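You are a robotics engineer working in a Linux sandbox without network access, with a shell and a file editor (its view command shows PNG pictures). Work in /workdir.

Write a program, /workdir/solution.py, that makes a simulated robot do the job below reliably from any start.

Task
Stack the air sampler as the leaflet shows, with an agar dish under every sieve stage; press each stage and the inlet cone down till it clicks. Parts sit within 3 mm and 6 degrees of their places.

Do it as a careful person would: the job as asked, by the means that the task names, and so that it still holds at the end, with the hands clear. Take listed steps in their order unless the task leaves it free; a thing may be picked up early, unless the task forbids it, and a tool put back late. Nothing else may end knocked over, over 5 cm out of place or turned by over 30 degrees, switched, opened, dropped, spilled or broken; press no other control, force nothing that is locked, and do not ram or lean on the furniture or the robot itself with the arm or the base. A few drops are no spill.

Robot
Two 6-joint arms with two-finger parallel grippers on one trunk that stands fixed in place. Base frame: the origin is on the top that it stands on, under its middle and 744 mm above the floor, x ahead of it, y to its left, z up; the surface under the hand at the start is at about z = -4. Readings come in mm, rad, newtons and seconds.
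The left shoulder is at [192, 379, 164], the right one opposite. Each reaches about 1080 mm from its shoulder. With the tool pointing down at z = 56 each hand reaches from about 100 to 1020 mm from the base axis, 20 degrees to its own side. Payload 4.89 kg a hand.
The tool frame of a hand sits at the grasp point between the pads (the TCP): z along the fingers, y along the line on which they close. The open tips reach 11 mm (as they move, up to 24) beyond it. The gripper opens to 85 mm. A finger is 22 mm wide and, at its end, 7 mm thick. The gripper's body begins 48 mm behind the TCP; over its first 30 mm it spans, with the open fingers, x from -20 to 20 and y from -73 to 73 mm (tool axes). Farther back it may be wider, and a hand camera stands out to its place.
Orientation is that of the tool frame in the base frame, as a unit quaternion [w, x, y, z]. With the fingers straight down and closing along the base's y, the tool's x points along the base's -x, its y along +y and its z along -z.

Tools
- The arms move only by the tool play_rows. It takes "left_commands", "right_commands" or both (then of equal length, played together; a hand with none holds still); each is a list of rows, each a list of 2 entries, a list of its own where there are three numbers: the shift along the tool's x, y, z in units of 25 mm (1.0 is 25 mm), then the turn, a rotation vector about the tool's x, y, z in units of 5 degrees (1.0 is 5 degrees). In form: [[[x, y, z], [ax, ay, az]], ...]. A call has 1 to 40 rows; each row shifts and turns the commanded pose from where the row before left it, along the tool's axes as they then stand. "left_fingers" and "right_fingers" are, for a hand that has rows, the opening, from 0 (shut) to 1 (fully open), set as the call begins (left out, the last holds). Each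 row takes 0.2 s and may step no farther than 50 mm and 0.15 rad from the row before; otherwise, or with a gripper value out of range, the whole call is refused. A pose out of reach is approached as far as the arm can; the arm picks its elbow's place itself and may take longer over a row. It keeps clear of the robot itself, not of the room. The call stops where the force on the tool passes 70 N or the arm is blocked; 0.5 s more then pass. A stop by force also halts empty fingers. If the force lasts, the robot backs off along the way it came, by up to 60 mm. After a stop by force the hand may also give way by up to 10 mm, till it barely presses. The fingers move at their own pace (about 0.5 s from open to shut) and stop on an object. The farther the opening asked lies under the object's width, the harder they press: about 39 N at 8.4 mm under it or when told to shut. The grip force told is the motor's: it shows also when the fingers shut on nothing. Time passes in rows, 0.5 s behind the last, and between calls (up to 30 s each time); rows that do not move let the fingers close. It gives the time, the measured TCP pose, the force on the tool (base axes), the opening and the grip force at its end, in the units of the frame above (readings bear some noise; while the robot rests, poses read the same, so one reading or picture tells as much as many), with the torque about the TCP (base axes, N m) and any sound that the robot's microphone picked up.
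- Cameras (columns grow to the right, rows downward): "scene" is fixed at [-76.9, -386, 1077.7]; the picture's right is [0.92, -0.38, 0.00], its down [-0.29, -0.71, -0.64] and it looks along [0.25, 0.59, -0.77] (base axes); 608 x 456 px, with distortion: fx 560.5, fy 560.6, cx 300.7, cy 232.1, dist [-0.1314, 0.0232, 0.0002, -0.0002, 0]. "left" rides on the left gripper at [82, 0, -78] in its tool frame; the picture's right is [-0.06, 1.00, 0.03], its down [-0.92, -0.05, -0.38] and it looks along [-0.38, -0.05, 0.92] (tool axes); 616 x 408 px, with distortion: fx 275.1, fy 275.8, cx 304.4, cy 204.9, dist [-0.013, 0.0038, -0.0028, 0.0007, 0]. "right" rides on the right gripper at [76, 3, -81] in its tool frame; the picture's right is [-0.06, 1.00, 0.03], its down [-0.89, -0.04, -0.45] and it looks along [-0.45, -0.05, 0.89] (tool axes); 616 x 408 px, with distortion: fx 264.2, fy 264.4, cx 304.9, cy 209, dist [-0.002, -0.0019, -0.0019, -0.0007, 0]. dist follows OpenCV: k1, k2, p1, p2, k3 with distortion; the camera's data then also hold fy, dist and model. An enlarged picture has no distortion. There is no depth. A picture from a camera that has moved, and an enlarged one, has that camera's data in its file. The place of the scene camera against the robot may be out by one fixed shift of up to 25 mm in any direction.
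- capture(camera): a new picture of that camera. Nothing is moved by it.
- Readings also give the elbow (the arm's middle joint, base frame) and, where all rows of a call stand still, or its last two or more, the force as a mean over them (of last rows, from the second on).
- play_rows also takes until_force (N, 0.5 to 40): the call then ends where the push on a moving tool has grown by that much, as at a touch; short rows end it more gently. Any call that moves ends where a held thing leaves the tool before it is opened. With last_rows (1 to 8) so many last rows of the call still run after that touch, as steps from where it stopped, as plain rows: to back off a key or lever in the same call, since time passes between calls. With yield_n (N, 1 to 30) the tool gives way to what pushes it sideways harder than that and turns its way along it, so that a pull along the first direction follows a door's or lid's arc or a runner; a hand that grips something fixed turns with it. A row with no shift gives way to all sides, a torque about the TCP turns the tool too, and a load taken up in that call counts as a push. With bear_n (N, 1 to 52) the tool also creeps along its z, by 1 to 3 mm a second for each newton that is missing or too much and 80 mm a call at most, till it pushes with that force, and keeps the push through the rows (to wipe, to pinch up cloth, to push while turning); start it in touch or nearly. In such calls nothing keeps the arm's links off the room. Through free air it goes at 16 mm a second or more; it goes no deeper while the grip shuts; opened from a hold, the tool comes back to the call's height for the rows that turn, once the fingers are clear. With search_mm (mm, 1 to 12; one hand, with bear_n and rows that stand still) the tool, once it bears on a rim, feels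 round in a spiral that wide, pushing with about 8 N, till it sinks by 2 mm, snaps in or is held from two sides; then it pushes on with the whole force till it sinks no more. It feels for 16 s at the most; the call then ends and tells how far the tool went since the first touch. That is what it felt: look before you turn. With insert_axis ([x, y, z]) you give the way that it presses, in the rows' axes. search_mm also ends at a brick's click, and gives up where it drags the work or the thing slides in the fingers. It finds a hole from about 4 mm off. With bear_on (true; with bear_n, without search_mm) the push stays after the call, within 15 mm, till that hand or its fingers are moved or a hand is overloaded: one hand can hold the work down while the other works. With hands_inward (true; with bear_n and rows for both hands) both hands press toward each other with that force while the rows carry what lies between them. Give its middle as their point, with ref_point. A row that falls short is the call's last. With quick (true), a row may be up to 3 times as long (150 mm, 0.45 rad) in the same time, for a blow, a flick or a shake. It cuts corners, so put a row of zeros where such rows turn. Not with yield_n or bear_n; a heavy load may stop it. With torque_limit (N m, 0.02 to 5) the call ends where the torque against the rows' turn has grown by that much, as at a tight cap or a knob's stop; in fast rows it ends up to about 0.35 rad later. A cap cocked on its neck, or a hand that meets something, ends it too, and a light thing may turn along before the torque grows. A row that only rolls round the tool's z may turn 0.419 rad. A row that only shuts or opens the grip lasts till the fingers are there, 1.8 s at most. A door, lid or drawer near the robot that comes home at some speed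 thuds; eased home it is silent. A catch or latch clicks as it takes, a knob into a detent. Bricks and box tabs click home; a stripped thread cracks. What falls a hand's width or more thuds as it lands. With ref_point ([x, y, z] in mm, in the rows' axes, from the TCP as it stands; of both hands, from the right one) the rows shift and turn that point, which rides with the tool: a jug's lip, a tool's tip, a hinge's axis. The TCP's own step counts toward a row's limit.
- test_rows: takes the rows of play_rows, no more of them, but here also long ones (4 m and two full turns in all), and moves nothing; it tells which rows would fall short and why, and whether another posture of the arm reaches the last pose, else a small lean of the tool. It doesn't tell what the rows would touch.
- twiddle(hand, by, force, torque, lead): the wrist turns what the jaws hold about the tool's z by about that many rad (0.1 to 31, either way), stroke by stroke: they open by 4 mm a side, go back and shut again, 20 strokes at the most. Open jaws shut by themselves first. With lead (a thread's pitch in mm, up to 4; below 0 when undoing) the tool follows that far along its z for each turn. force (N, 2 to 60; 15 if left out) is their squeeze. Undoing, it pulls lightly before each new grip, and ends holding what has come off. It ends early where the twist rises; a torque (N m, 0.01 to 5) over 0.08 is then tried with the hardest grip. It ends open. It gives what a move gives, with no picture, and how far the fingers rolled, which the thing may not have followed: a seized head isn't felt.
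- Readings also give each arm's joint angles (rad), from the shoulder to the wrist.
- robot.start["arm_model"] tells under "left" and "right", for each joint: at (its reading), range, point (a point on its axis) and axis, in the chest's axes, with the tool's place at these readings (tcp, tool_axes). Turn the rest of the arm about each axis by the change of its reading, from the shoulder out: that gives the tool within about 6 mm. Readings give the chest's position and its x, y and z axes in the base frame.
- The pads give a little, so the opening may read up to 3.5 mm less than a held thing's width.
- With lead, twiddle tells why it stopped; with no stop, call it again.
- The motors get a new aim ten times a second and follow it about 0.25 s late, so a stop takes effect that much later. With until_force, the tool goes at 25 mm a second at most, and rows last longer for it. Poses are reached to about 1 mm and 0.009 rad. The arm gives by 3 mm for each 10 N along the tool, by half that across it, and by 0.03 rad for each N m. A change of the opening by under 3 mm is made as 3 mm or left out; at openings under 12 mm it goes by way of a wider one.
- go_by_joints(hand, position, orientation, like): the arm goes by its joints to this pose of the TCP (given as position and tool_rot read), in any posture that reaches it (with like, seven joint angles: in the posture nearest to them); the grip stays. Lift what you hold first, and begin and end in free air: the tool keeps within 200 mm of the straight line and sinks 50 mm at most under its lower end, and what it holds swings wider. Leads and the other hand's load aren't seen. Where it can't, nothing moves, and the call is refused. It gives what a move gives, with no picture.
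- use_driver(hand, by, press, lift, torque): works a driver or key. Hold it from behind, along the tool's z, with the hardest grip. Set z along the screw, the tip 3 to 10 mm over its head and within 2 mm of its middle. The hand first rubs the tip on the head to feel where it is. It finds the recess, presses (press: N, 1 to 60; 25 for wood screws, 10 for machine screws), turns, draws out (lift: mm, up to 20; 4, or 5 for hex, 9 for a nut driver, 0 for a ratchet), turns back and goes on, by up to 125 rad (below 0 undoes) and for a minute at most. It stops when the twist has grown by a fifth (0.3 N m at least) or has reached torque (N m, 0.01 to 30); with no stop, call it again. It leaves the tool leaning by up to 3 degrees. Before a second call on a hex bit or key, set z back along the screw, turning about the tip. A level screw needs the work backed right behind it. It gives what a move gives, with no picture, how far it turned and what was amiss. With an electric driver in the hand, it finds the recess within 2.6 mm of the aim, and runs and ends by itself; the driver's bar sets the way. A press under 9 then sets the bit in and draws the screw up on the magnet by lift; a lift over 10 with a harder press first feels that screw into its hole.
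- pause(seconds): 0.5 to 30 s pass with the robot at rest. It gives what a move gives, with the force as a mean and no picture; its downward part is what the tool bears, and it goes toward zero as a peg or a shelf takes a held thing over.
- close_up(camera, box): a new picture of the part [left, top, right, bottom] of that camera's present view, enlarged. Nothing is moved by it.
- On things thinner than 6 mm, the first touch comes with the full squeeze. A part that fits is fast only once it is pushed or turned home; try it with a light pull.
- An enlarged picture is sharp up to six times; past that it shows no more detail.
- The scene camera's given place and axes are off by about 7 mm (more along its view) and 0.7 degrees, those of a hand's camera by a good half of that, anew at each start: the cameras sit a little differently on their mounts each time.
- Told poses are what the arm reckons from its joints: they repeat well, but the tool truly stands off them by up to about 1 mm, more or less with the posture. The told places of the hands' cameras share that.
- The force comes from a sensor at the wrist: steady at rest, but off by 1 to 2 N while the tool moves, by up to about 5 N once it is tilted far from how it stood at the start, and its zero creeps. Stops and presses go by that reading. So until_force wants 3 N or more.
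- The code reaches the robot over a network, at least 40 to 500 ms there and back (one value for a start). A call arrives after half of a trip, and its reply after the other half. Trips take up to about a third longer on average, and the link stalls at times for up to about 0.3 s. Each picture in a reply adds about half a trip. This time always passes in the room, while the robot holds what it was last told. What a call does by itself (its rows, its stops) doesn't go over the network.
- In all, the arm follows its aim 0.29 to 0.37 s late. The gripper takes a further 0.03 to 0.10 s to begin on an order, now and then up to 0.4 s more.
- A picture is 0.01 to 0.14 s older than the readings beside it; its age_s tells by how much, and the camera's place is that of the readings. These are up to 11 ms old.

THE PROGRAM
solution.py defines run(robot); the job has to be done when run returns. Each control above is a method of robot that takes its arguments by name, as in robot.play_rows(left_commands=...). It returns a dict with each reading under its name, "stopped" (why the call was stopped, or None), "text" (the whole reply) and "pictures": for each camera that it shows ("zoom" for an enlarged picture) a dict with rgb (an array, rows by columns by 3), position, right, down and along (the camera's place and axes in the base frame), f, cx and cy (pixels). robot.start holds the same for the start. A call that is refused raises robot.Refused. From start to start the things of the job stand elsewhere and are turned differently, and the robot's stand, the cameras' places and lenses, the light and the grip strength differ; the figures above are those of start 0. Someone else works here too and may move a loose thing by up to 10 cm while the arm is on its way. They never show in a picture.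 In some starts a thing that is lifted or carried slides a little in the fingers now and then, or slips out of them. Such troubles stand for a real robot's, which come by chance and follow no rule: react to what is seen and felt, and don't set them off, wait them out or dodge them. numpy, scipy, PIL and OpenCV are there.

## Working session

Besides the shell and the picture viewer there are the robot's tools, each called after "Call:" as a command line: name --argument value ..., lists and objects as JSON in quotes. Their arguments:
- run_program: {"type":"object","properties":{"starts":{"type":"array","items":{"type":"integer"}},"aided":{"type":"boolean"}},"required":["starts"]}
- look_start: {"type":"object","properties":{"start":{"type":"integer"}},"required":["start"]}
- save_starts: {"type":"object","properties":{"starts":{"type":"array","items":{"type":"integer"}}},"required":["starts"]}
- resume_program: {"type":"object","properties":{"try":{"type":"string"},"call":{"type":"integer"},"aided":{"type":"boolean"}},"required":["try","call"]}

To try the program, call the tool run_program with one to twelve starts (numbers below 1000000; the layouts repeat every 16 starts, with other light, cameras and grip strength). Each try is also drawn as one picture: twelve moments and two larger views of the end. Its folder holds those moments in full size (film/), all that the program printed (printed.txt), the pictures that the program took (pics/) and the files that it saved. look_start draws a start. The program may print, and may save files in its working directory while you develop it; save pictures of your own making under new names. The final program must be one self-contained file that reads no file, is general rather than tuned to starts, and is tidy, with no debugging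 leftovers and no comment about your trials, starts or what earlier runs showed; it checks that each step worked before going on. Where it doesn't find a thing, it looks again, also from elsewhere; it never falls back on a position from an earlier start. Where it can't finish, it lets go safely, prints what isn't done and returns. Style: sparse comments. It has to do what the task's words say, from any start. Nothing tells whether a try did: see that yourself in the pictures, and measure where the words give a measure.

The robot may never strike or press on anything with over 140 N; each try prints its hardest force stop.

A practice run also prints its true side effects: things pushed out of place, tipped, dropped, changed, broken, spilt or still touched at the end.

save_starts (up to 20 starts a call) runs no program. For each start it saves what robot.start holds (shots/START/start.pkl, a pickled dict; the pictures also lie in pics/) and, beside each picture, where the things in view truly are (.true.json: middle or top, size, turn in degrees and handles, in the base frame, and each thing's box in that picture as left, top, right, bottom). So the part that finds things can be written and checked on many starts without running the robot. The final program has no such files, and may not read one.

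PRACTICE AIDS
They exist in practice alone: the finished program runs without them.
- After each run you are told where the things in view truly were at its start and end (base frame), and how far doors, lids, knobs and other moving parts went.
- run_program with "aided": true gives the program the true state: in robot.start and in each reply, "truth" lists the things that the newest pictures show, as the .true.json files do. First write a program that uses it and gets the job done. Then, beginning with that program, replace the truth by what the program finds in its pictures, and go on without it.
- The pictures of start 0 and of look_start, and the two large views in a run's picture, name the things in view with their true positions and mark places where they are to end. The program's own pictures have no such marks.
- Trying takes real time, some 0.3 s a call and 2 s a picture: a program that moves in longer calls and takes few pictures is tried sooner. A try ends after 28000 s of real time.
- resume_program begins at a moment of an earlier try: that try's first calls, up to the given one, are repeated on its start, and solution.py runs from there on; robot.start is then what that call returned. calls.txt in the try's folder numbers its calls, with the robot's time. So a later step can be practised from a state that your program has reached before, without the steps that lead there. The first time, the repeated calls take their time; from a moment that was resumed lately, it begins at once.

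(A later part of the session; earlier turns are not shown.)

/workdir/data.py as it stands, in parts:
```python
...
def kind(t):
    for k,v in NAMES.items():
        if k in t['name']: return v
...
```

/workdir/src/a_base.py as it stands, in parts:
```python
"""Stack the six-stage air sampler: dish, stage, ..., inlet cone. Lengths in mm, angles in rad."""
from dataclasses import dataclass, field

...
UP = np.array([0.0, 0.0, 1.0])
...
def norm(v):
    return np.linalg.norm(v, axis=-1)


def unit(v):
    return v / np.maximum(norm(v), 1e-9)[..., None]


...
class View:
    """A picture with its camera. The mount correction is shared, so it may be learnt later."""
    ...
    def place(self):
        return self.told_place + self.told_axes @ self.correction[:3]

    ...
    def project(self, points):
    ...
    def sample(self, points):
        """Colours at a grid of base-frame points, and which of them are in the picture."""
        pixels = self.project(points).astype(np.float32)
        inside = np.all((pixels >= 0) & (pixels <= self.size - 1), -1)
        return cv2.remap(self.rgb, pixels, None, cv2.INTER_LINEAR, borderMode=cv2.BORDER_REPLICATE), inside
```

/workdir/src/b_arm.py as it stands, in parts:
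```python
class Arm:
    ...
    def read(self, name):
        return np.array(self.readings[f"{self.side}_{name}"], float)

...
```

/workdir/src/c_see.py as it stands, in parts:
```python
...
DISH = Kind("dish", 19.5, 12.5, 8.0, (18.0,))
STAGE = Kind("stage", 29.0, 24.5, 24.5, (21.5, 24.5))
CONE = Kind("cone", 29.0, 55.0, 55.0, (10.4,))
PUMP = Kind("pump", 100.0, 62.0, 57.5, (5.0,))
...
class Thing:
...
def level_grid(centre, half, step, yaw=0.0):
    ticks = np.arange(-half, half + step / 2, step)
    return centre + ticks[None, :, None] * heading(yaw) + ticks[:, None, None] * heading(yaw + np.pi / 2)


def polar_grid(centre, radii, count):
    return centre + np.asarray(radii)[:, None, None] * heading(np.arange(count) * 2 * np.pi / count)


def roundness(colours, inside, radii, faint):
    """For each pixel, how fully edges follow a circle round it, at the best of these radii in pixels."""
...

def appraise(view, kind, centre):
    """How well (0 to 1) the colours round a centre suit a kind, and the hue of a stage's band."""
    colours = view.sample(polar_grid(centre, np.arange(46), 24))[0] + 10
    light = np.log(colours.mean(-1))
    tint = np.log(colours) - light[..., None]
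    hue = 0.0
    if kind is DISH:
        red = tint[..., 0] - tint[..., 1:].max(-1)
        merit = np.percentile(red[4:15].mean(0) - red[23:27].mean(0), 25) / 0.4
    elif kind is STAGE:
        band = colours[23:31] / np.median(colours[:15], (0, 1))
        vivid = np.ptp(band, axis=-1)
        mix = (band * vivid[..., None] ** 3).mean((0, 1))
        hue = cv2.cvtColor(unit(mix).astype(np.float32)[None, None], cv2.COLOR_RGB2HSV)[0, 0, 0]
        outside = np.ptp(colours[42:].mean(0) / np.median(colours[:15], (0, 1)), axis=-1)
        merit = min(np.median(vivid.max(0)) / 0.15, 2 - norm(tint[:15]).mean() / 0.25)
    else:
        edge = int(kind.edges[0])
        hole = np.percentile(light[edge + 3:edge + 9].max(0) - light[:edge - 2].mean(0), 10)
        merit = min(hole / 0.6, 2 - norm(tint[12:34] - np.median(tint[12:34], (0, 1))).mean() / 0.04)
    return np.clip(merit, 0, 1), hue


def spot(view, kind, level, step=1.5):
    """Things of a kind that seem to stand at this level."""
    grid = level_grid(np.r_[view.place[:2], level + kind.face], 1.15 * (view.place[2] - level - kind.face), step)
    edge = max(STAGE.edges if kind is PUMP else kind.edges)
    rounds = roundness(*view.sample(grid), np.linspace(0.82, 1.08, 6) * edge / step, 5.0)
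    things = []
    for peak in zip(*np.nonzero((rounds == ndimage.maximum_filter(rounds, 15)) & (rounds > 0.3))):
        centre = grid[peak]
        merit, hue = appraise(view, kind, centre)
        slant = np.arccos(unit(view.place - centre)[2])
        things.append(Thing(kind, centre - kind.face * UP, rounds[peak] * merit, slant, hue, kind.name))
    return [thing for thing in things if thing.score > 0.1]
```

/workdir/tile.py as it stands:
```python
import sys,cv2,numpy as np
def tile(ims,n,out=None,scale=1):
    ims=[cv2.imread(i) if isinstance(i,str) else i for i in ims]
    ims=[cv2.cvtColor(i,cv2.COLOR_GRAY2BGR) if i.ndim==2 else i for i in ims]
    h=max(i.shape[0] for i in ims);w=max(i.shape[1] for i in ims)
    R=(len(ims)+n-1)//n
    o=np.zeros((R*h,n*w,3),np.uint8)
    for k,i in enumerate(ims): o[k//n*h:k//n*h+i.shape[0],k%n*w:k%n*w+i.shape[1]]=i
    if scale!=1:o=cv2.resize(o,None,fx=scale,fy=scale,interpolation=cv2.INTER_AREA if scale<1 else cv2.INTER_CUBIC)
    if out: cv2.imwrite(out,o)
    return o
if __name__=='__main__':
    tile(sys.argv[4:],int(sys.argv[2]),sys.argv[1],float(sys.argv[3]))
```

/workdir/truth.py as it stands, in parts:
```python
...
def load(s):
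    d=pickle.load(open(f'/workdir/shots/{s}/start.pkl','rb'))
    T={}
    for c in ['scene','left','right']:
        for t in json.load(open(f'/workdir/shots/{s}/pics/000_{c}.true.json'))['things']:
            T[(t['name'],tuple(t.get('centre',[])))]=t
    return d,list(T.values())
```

View /workdir/v/a.png

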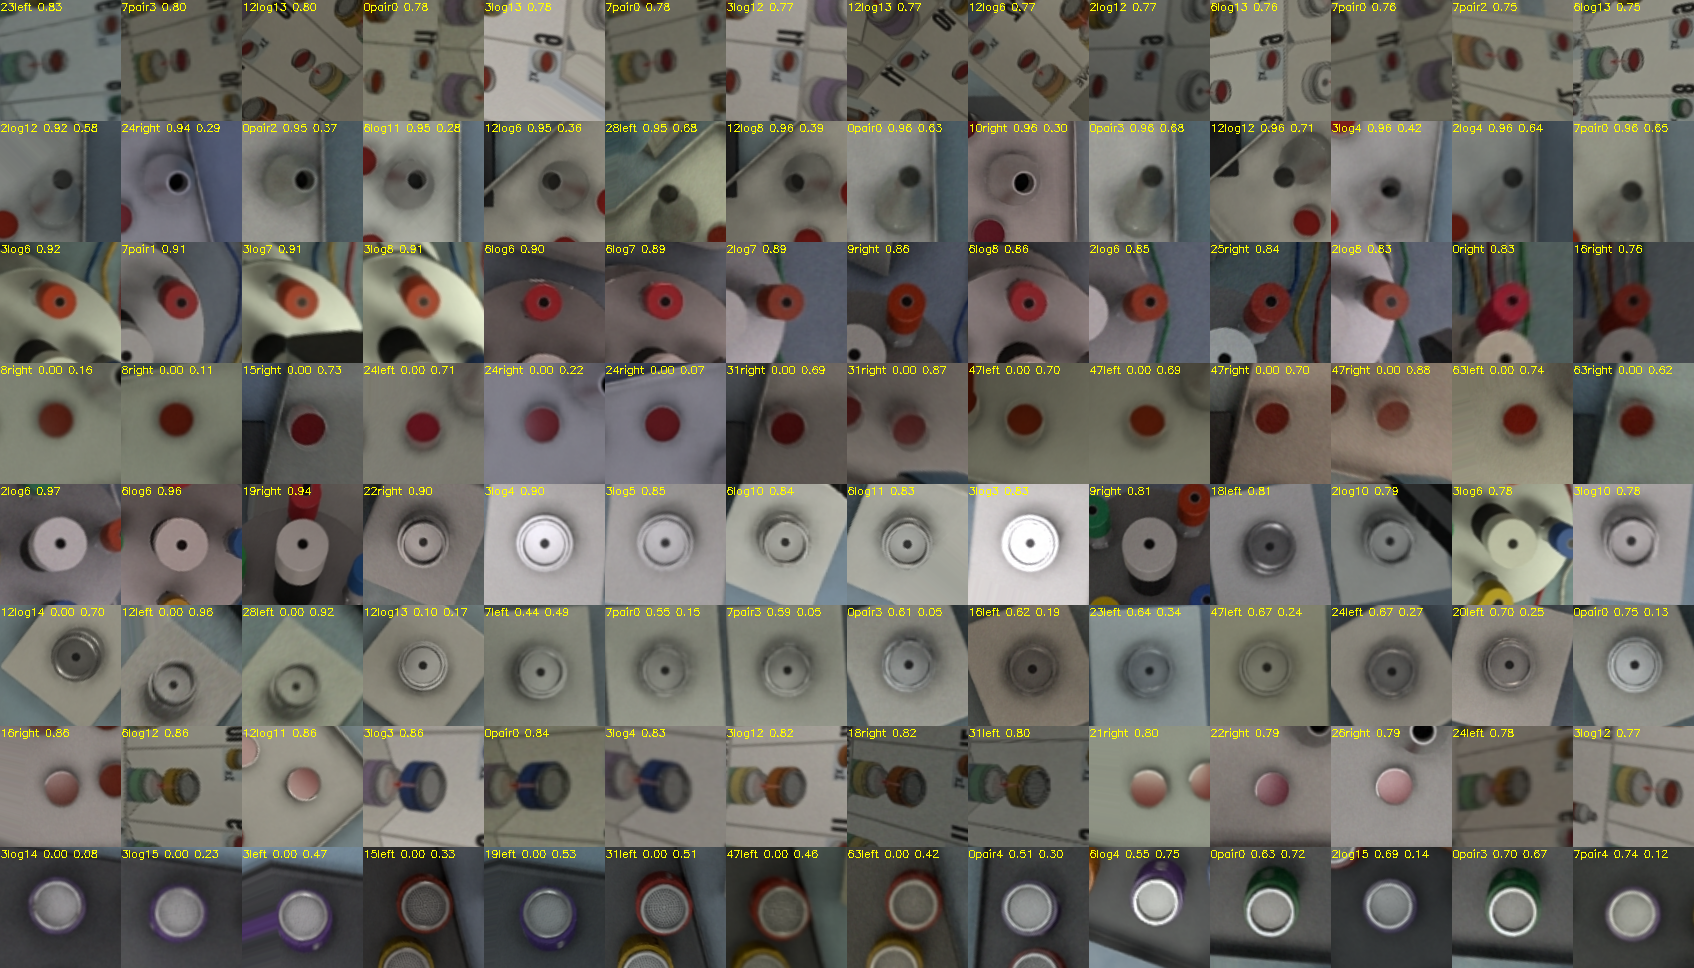

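```bash
cd /workdir; python3 - <<'E'
s=open('src/c_see.py').read()
i=s.index('def appraise')
s=s[:i]+'''def appraise(view, kind, centre):
    """How well (0 to 1) the colours round a centre suit a kind, and the hue of a stage's band."""
    colours = view.sample(polar_grid(centre, np.arange(34), 24))[0] + 10
    light = np.log(colours.mean(-1))
    tint = np.log(colours) - light[..., None]
    hue = 0.0
    if kind is DISH:
        red = tint[..., 0] - tint[..., 1]
        merit = np.median(red[4:15].mean(0) - red[22:26].min(0)) / 0.25
    elif kind is STAGE:
        band = colours[23:31] / np.median(colours[:15], (0, 1))
        vivid = np.ptp(band, axis=-1)
        mix = unit((band * vivid[..., None] ** 3).sum((0, 1)))
        hue = cv2.cvtColor(mix.astype(np.float32)[None, None], cv2.COLOR_RGB2HSV)[0, 0, 0]
        merit = min(np.median(vivid.max(0)) / 0.08, 2 - norm(tint[:15]).mean() / 0.25)
    else:
        edge = int(kind.edges[0])
        hole = np.percentile(light[edge + 1:edge + 9].max(0) - light[:edge - 2].mean(0), 10)
        merit = min(hole / 0.5, 2 - norm(tint[12:] - np.median(tint[12:], (0, 1))).mean() / 0.05)
    return np.clip(merit, 0, 1), hue


def spot(view, kind, level, step=1.5):
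    """Things of a kind that seem to stand at this level."""
    grid = level_grid(np.r_[view.place[:2], level + kind.face], 1.15 * (view.place[2] - level - kind.face), step)
    flat, sizes = view.sample(grid), np.linspace(0.87, 1.08, 5) / step
    rounds = roundness(*flat, sizes * kind.edges[-1], 4.0)
    if kind is PUMP:
        rounds *= np.minimum(1, 2 * roundness(*flat, sizes * STAGE.edges[0], 4.0))
    things = []
    for peak in zip(*np.nonzero((rounds == ndimage.maximum_filter(rounds, 15)) & (rounds > 0.5))):
        centre = grid[peak]
        merit, hue = appraise(view, kind, centre)
        slant = np.arccos(unit(view.place - centre)[2])
        things.append(Thing(kind, centre - kind.face * UP, rounds[peak] * merit, slant, hue, kind.name))
    return [thing for thing in things if thing.score > 0.5]


def spot_twice(pair, kind, level):
    """Things that both views of a pair show at about this level."""
    first, second = (spot(view, kind, level) for view in pair)
    return [replace(a, score=(a.score + b.score) / 2) for a in first for b in second if norm(a.foot - b.foot) < 5]


def relief(pair, robot_spheres, step=1.5):
    """Points of all that stands up from the table, from the parallax between two views."""
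    first, second = pair
    baseline = second.place - first.place
    grid = level_grid(first.place * [1, 1, 0], 620, step, np.arctan2(baseline[1], baseline[0]))
    (a, inside_a), (b, inside_b) = first.sample(grid), second.sample(grid)
    matcher = cv2.StereoSGBM_create(-8, 96, 7, 600, 2400, 1, 31, 15, 150, 1)
    shift = matcher.compute(a.astype(np.uint8), b.astype(np.uint8)) / 16
    texture = ndimage.uniform_filter(abs(cv2.Scharr(a.mean(-1), -1, 1, 0)) / 32, 3)
    row, column = np.nonzero((shift > 3) & (texture > 3) & ndimage.binary_erosion(inside_a & inside_b, iterations=5))
    share = shift[row, column, None] / (shift[row, column, None] + norm(baseline) / step)
    points = grid[row, column] * (1 - share) + first.place * share
    for view, (centres, radii) in zip(pair, robot_spheres):
        for centre, radius in zip(centres - view.place, radii + 8):
            if norm(centre) > radius + 10:
                points = points[unit(points - view.place) @ centre < np.sqrt(centre @ centre - radius ** 2)]
    cells, counts = np.unique(np.round(points / 10), axis=0, return_counts=True)
    return cells[counts >= 6] * 10
'''
open('src/c_see.py','w').write(s)
s=open('src/a_base.py').read().replace('dataclass, field','dataclass, replace');open('src/a_base.py','w').write(s)
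E
cat > t_pair.py <<'E'
exec(''.join(open(f'src/{f}.py').read() for f in('a_base','b_arm','c_see')))
import pickle,glob,time
from tile import tile
def plot(P,T=()):
    im=np.zeros((330,700,3),np.uint8)
    for p in P[np.argsort(P[:,2])]:
        c=cv2.applyColorMap(np.uint8([[min(255,p[2]*.85)]]),cv2.COLORMAP_JET)[0,0].tolist()
        cv2.circle(im,(int(380-p[1]/3),int(300-p[0]/3)),1,c,-1)
    for t in T: cv2.circle(im,(int(380-t[1]/3),int(300-t[0]/3)),8,(255,255,255),1)
    return im
if __name__=='__main__':
  ims=[]
  for f in glob.glob('runs/012*/pairs.pkl'):
    log,T=pickle.load(open(f,'rb'));P=[]
    for side,pr in log:
        pair=[View(p[0],np.zeros(6)) for p in pr]
        sp=[(np.concatenate([c[0] for c,r in p[1]]),np.concatenate([r for c,r in p[1]])) for p in pr]
        t=time.time();P.append(relief(pair,sp));print(len(P[-1]),round(time.time()-t,1),{k.name:sorted(round(float(x.score),2) for x in spot_twice(pair,k,-1)) for k in(DISH,STAGE,CONE,PUMP)})
    ims.append(plot(np.concatenate(P),[t['centre'] for t in T]))
    for side,pr in (log[2],log[4]):
        v=View(pr[0][0],np.zeros(6));im=pr[0][0]['rgb'][:,:,::-1].copy()
        for c,r in pr[0][1]:
            for cc,rr in zip(c[0],r):
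                d=unit(cc-v.place);e=unit(np.cross(d,[.3,.5,.1]));g=np.cross(d,e)
                for a in np.linspace(0,6.28,60):
                    u=v.project(cc+rr*(e*np.cos(a)+g*np.sin(a)));cv2.circle(im,(int(u[0]),int(u[1])),1,(0,255,255))
        ims.append(im)
  tile(ims,3,'v/a.png',.9)
E
python3 t_pair.py
```

```text
474 0.5 {'dish': [0.53, 0.6, 0.95, 0.96, 0.96, 0.97, 0.97, 0.97], 'stage': [0.96, 0.99, 0.99, 0.99, 0.99], 'cone': [0.55, 0.65, 0.97], 'pump': [0.97]}
293 0.4 {'dish': [0.86, 0.93, 0.93], 'stage': [], 'cone': [], 'pump': []}
256 0.4 {'dish': [0.81, 0.96, 0.98, 0.98, 0.98, 0.98], 'stage': [], 'cone': [0.98], 'pump': []}
500 0.5 {'dish': [0.74, 0.95, 0.96, 0.97, 0.97], 'stage': [0.85, 0.96, 0.99, 0.99, 0.99, 0.99], 'cone': [0.97], 'pump': [0.89]}
373 0.5 {'dish': [0.55], 'stage': [0.97, 0.97, 0.98, 0.98, 0.99, 0.99], 'cone': [0.55], 'pump': [0.77]}
535 0.5 {'dish': [0.96, 0.96, 0.97, 0.97, 0.97, 0.97], 'stage': [0.53, 0.86, 0.97, 0.98, 0.98, 0.98, 0.98], 'cone': [0.97], 'pump': [0.98]}
145 0.4 {'dish': [], 'stage': [], 'cone': [], 'pump': []}
216 0.4 {'dish': [0.94, 0.98, 0.98, 0.98, 0.98, 0.98], 'stage': [], 'cone': [0.97], 'pump': []}
471 0.5 {'dish': [0.95, 0.96, 0.97, 0.97, 0.97, 0.97], 'stage': [0.82, 0.97, 0.97, 0.99, 0.99, 0.99], 'cone': [0.97], 'pump': [0.98]}
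633 0.5 {'dish': [], 'stage': [0.95, 0.96, 0.96, 0.96, 0.97, 0.98], 'cone': [], 'pump': [0.86]}
```

View /workdir/v/a.png

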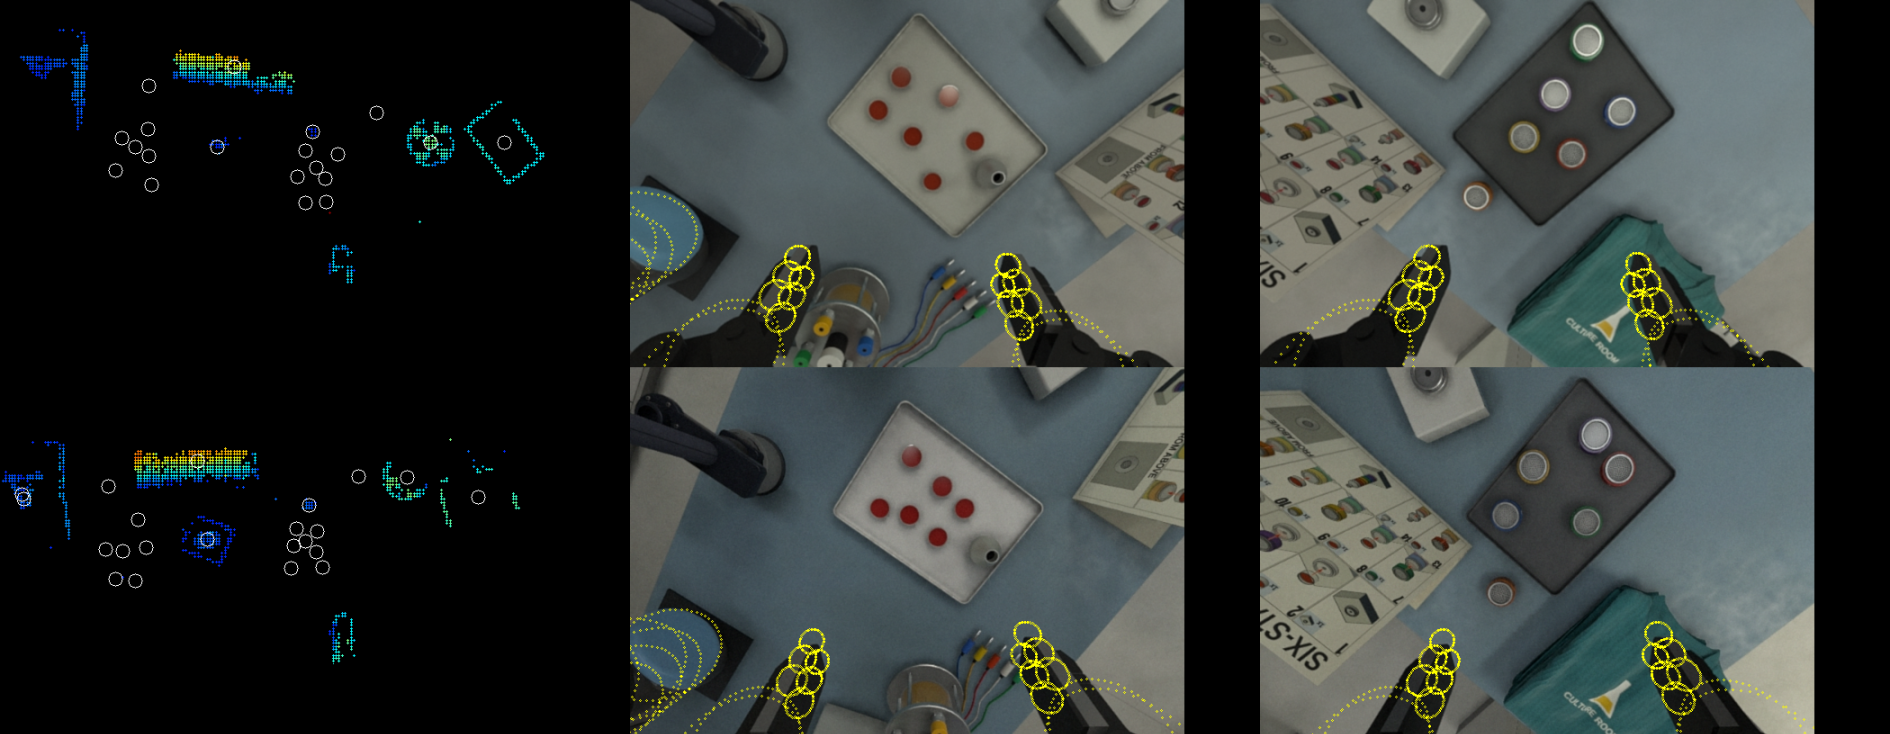

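```bash
cd /workdir; cat >> src/c_see.py <<'E'


def trace(view, kind, guess, slack):
    """Centre and relative size of the kind's edge circles near the guess, or None if they are not there."""
    step, sizes, edges = 0.5, np.arange(0.86, 1.12, 0.02), np.array(kind.edges)
    grid = level_grid(guess, 1.15 * edges[-1] + slack, step)
    colours, inside = view.sample(grid)
    rounds = roundness(cv2.GaussianBlur(colours, (0, 0), 0.7), inside, sizes * edges[-1] / step, 3.0)
    rounds[norm(grid - guess) > slack] = 0
    centre = grid[np.unravel_index(rounds.argmax(), rounds.shape)]
    if rounds.max() * appraise(view, kind, centre)[0] < 0.6:
        return None

    def sharpness(x, y, size):
        inner, outer = (view.sample(polar_grid(centre + [x, y, 0], size * edges + d, 180))[0] for d in (-0.2, 0.2))
        return np.sqrt(norm(outer - inner) + 2).mean()

    size = max(np.arange(sizes[0], sizes[-1], 0.005), key=lambda size: sharpness(0, 0, size))
    simplex = [0, 0, size] + np.r_[[[0, 0, 0]], np.diag([0.4, 0.4, 0.01])]
    x, y, size = minimize(lambda p: -sharpness(*p), simplex[0], method="Nelder-Mead",
                          options={"initial_simplex": simplex, "xatol": 0.003}).x
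    return centre + [x, y, 0], size
E
cat > t_fit.py <<'E'
exec(''.join(open(f'src/{f}.py').read() for f in('a_base','b_arm','c_see')))
import pickle,time
from tile import tile
np.set_printoptions(precision=2,suppress=True)
A=pickle.load(open('runs/005_start7/left.pkl','rb'));B=pickle.load(open('runs/006_start7/left.pkl','rb'))
C=np.array([-2.51,1.15,.72,.0117,-.0059,-.0065]);ims=[]
for L,ii,k,g in[(A,[0,1,2,3],PUMP,(411,415,48)),(A,[8,9,10],STAGE,(283,635,20)),(B,[7],STAGE,(380,645,20)),(B,[13,20],STAGE,(411,415,73)),(B,[27,34],STAGE,(411,415,93)),(A,[13,14,15],DISH,(310,150,5)),(B,[20],DISH,(411,415,76)),(A,[18],CONE,(461,97,49))]:
    for i in ii:
        v=View(L[i][1],C);t=time.time();r=trace(v,k,np.array(g,float),10);print(k.name,i,r and (r[0],round(float(r[1]),3)),round(time.time()-t,2))
        if r:
            im=v.sample(polar_grid(r[0],np.arange(0,32,1/12)[(192 if k in(STAGE,DISH) else 0):][:192]*.947,240))[0][:,:,::-1]
            im=np.clip(im*1.4,0,255).astype(np.uint8).copy();im[::12,:6]=(0,255,255);im[::48,:14]=(0,255,255);ims.append(im)
tile(ims,6,'v/a.png')
E
python3 t_fit.py
```

```text
pump 0 (array([410.49, 414.93,  48.  ]), 0.938) 0.06
pump 1 (array([410.42, 415.  ,  48.  ]), 0.94) 0.05
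pump 2 (array([410.38, 414.95,  48.  ]), 0.938) 0.05
pump 3 (array([410.47, 414.96,  48.  ]), 0.938) 0.06
stage 8 (array([283.12, 634.99,  20.  ]), 0.934) 0.11
stage 9 (array([282.93, 635.3 ,  20.  ]), 0.947) 0.1
stage 10 (array([282.99, 635.15,  20.  ]), 0.932) 0.1
stage 7 (array([380.59, 644.93,  20.  ]), 1.08) 0.1
stage 13 (array([410.21, 414.89,  73.  ]), 1.086) 0.13
stage 20 None 0.08
stage 27 (array([410.41, 414.81,  93.  ]), 1.068) 0.12
stage 34 None 0.07
dish 13 (array([309.72, 149.66,   5.  ]), 0.944) 0.13
dish 14 (array([309.61, 149.8 ,   5.  ]), 0.945) 0.08
dish 15 (array([309.15, 152.47,   5.  ]), 0.987) 0.09
dish 20 (array([409.49, 414.99,  76.  ]), 0.949) 0.08
cone 18 (array([460.67,  97.  ,  49.  ]), 0.942) 0.06
```

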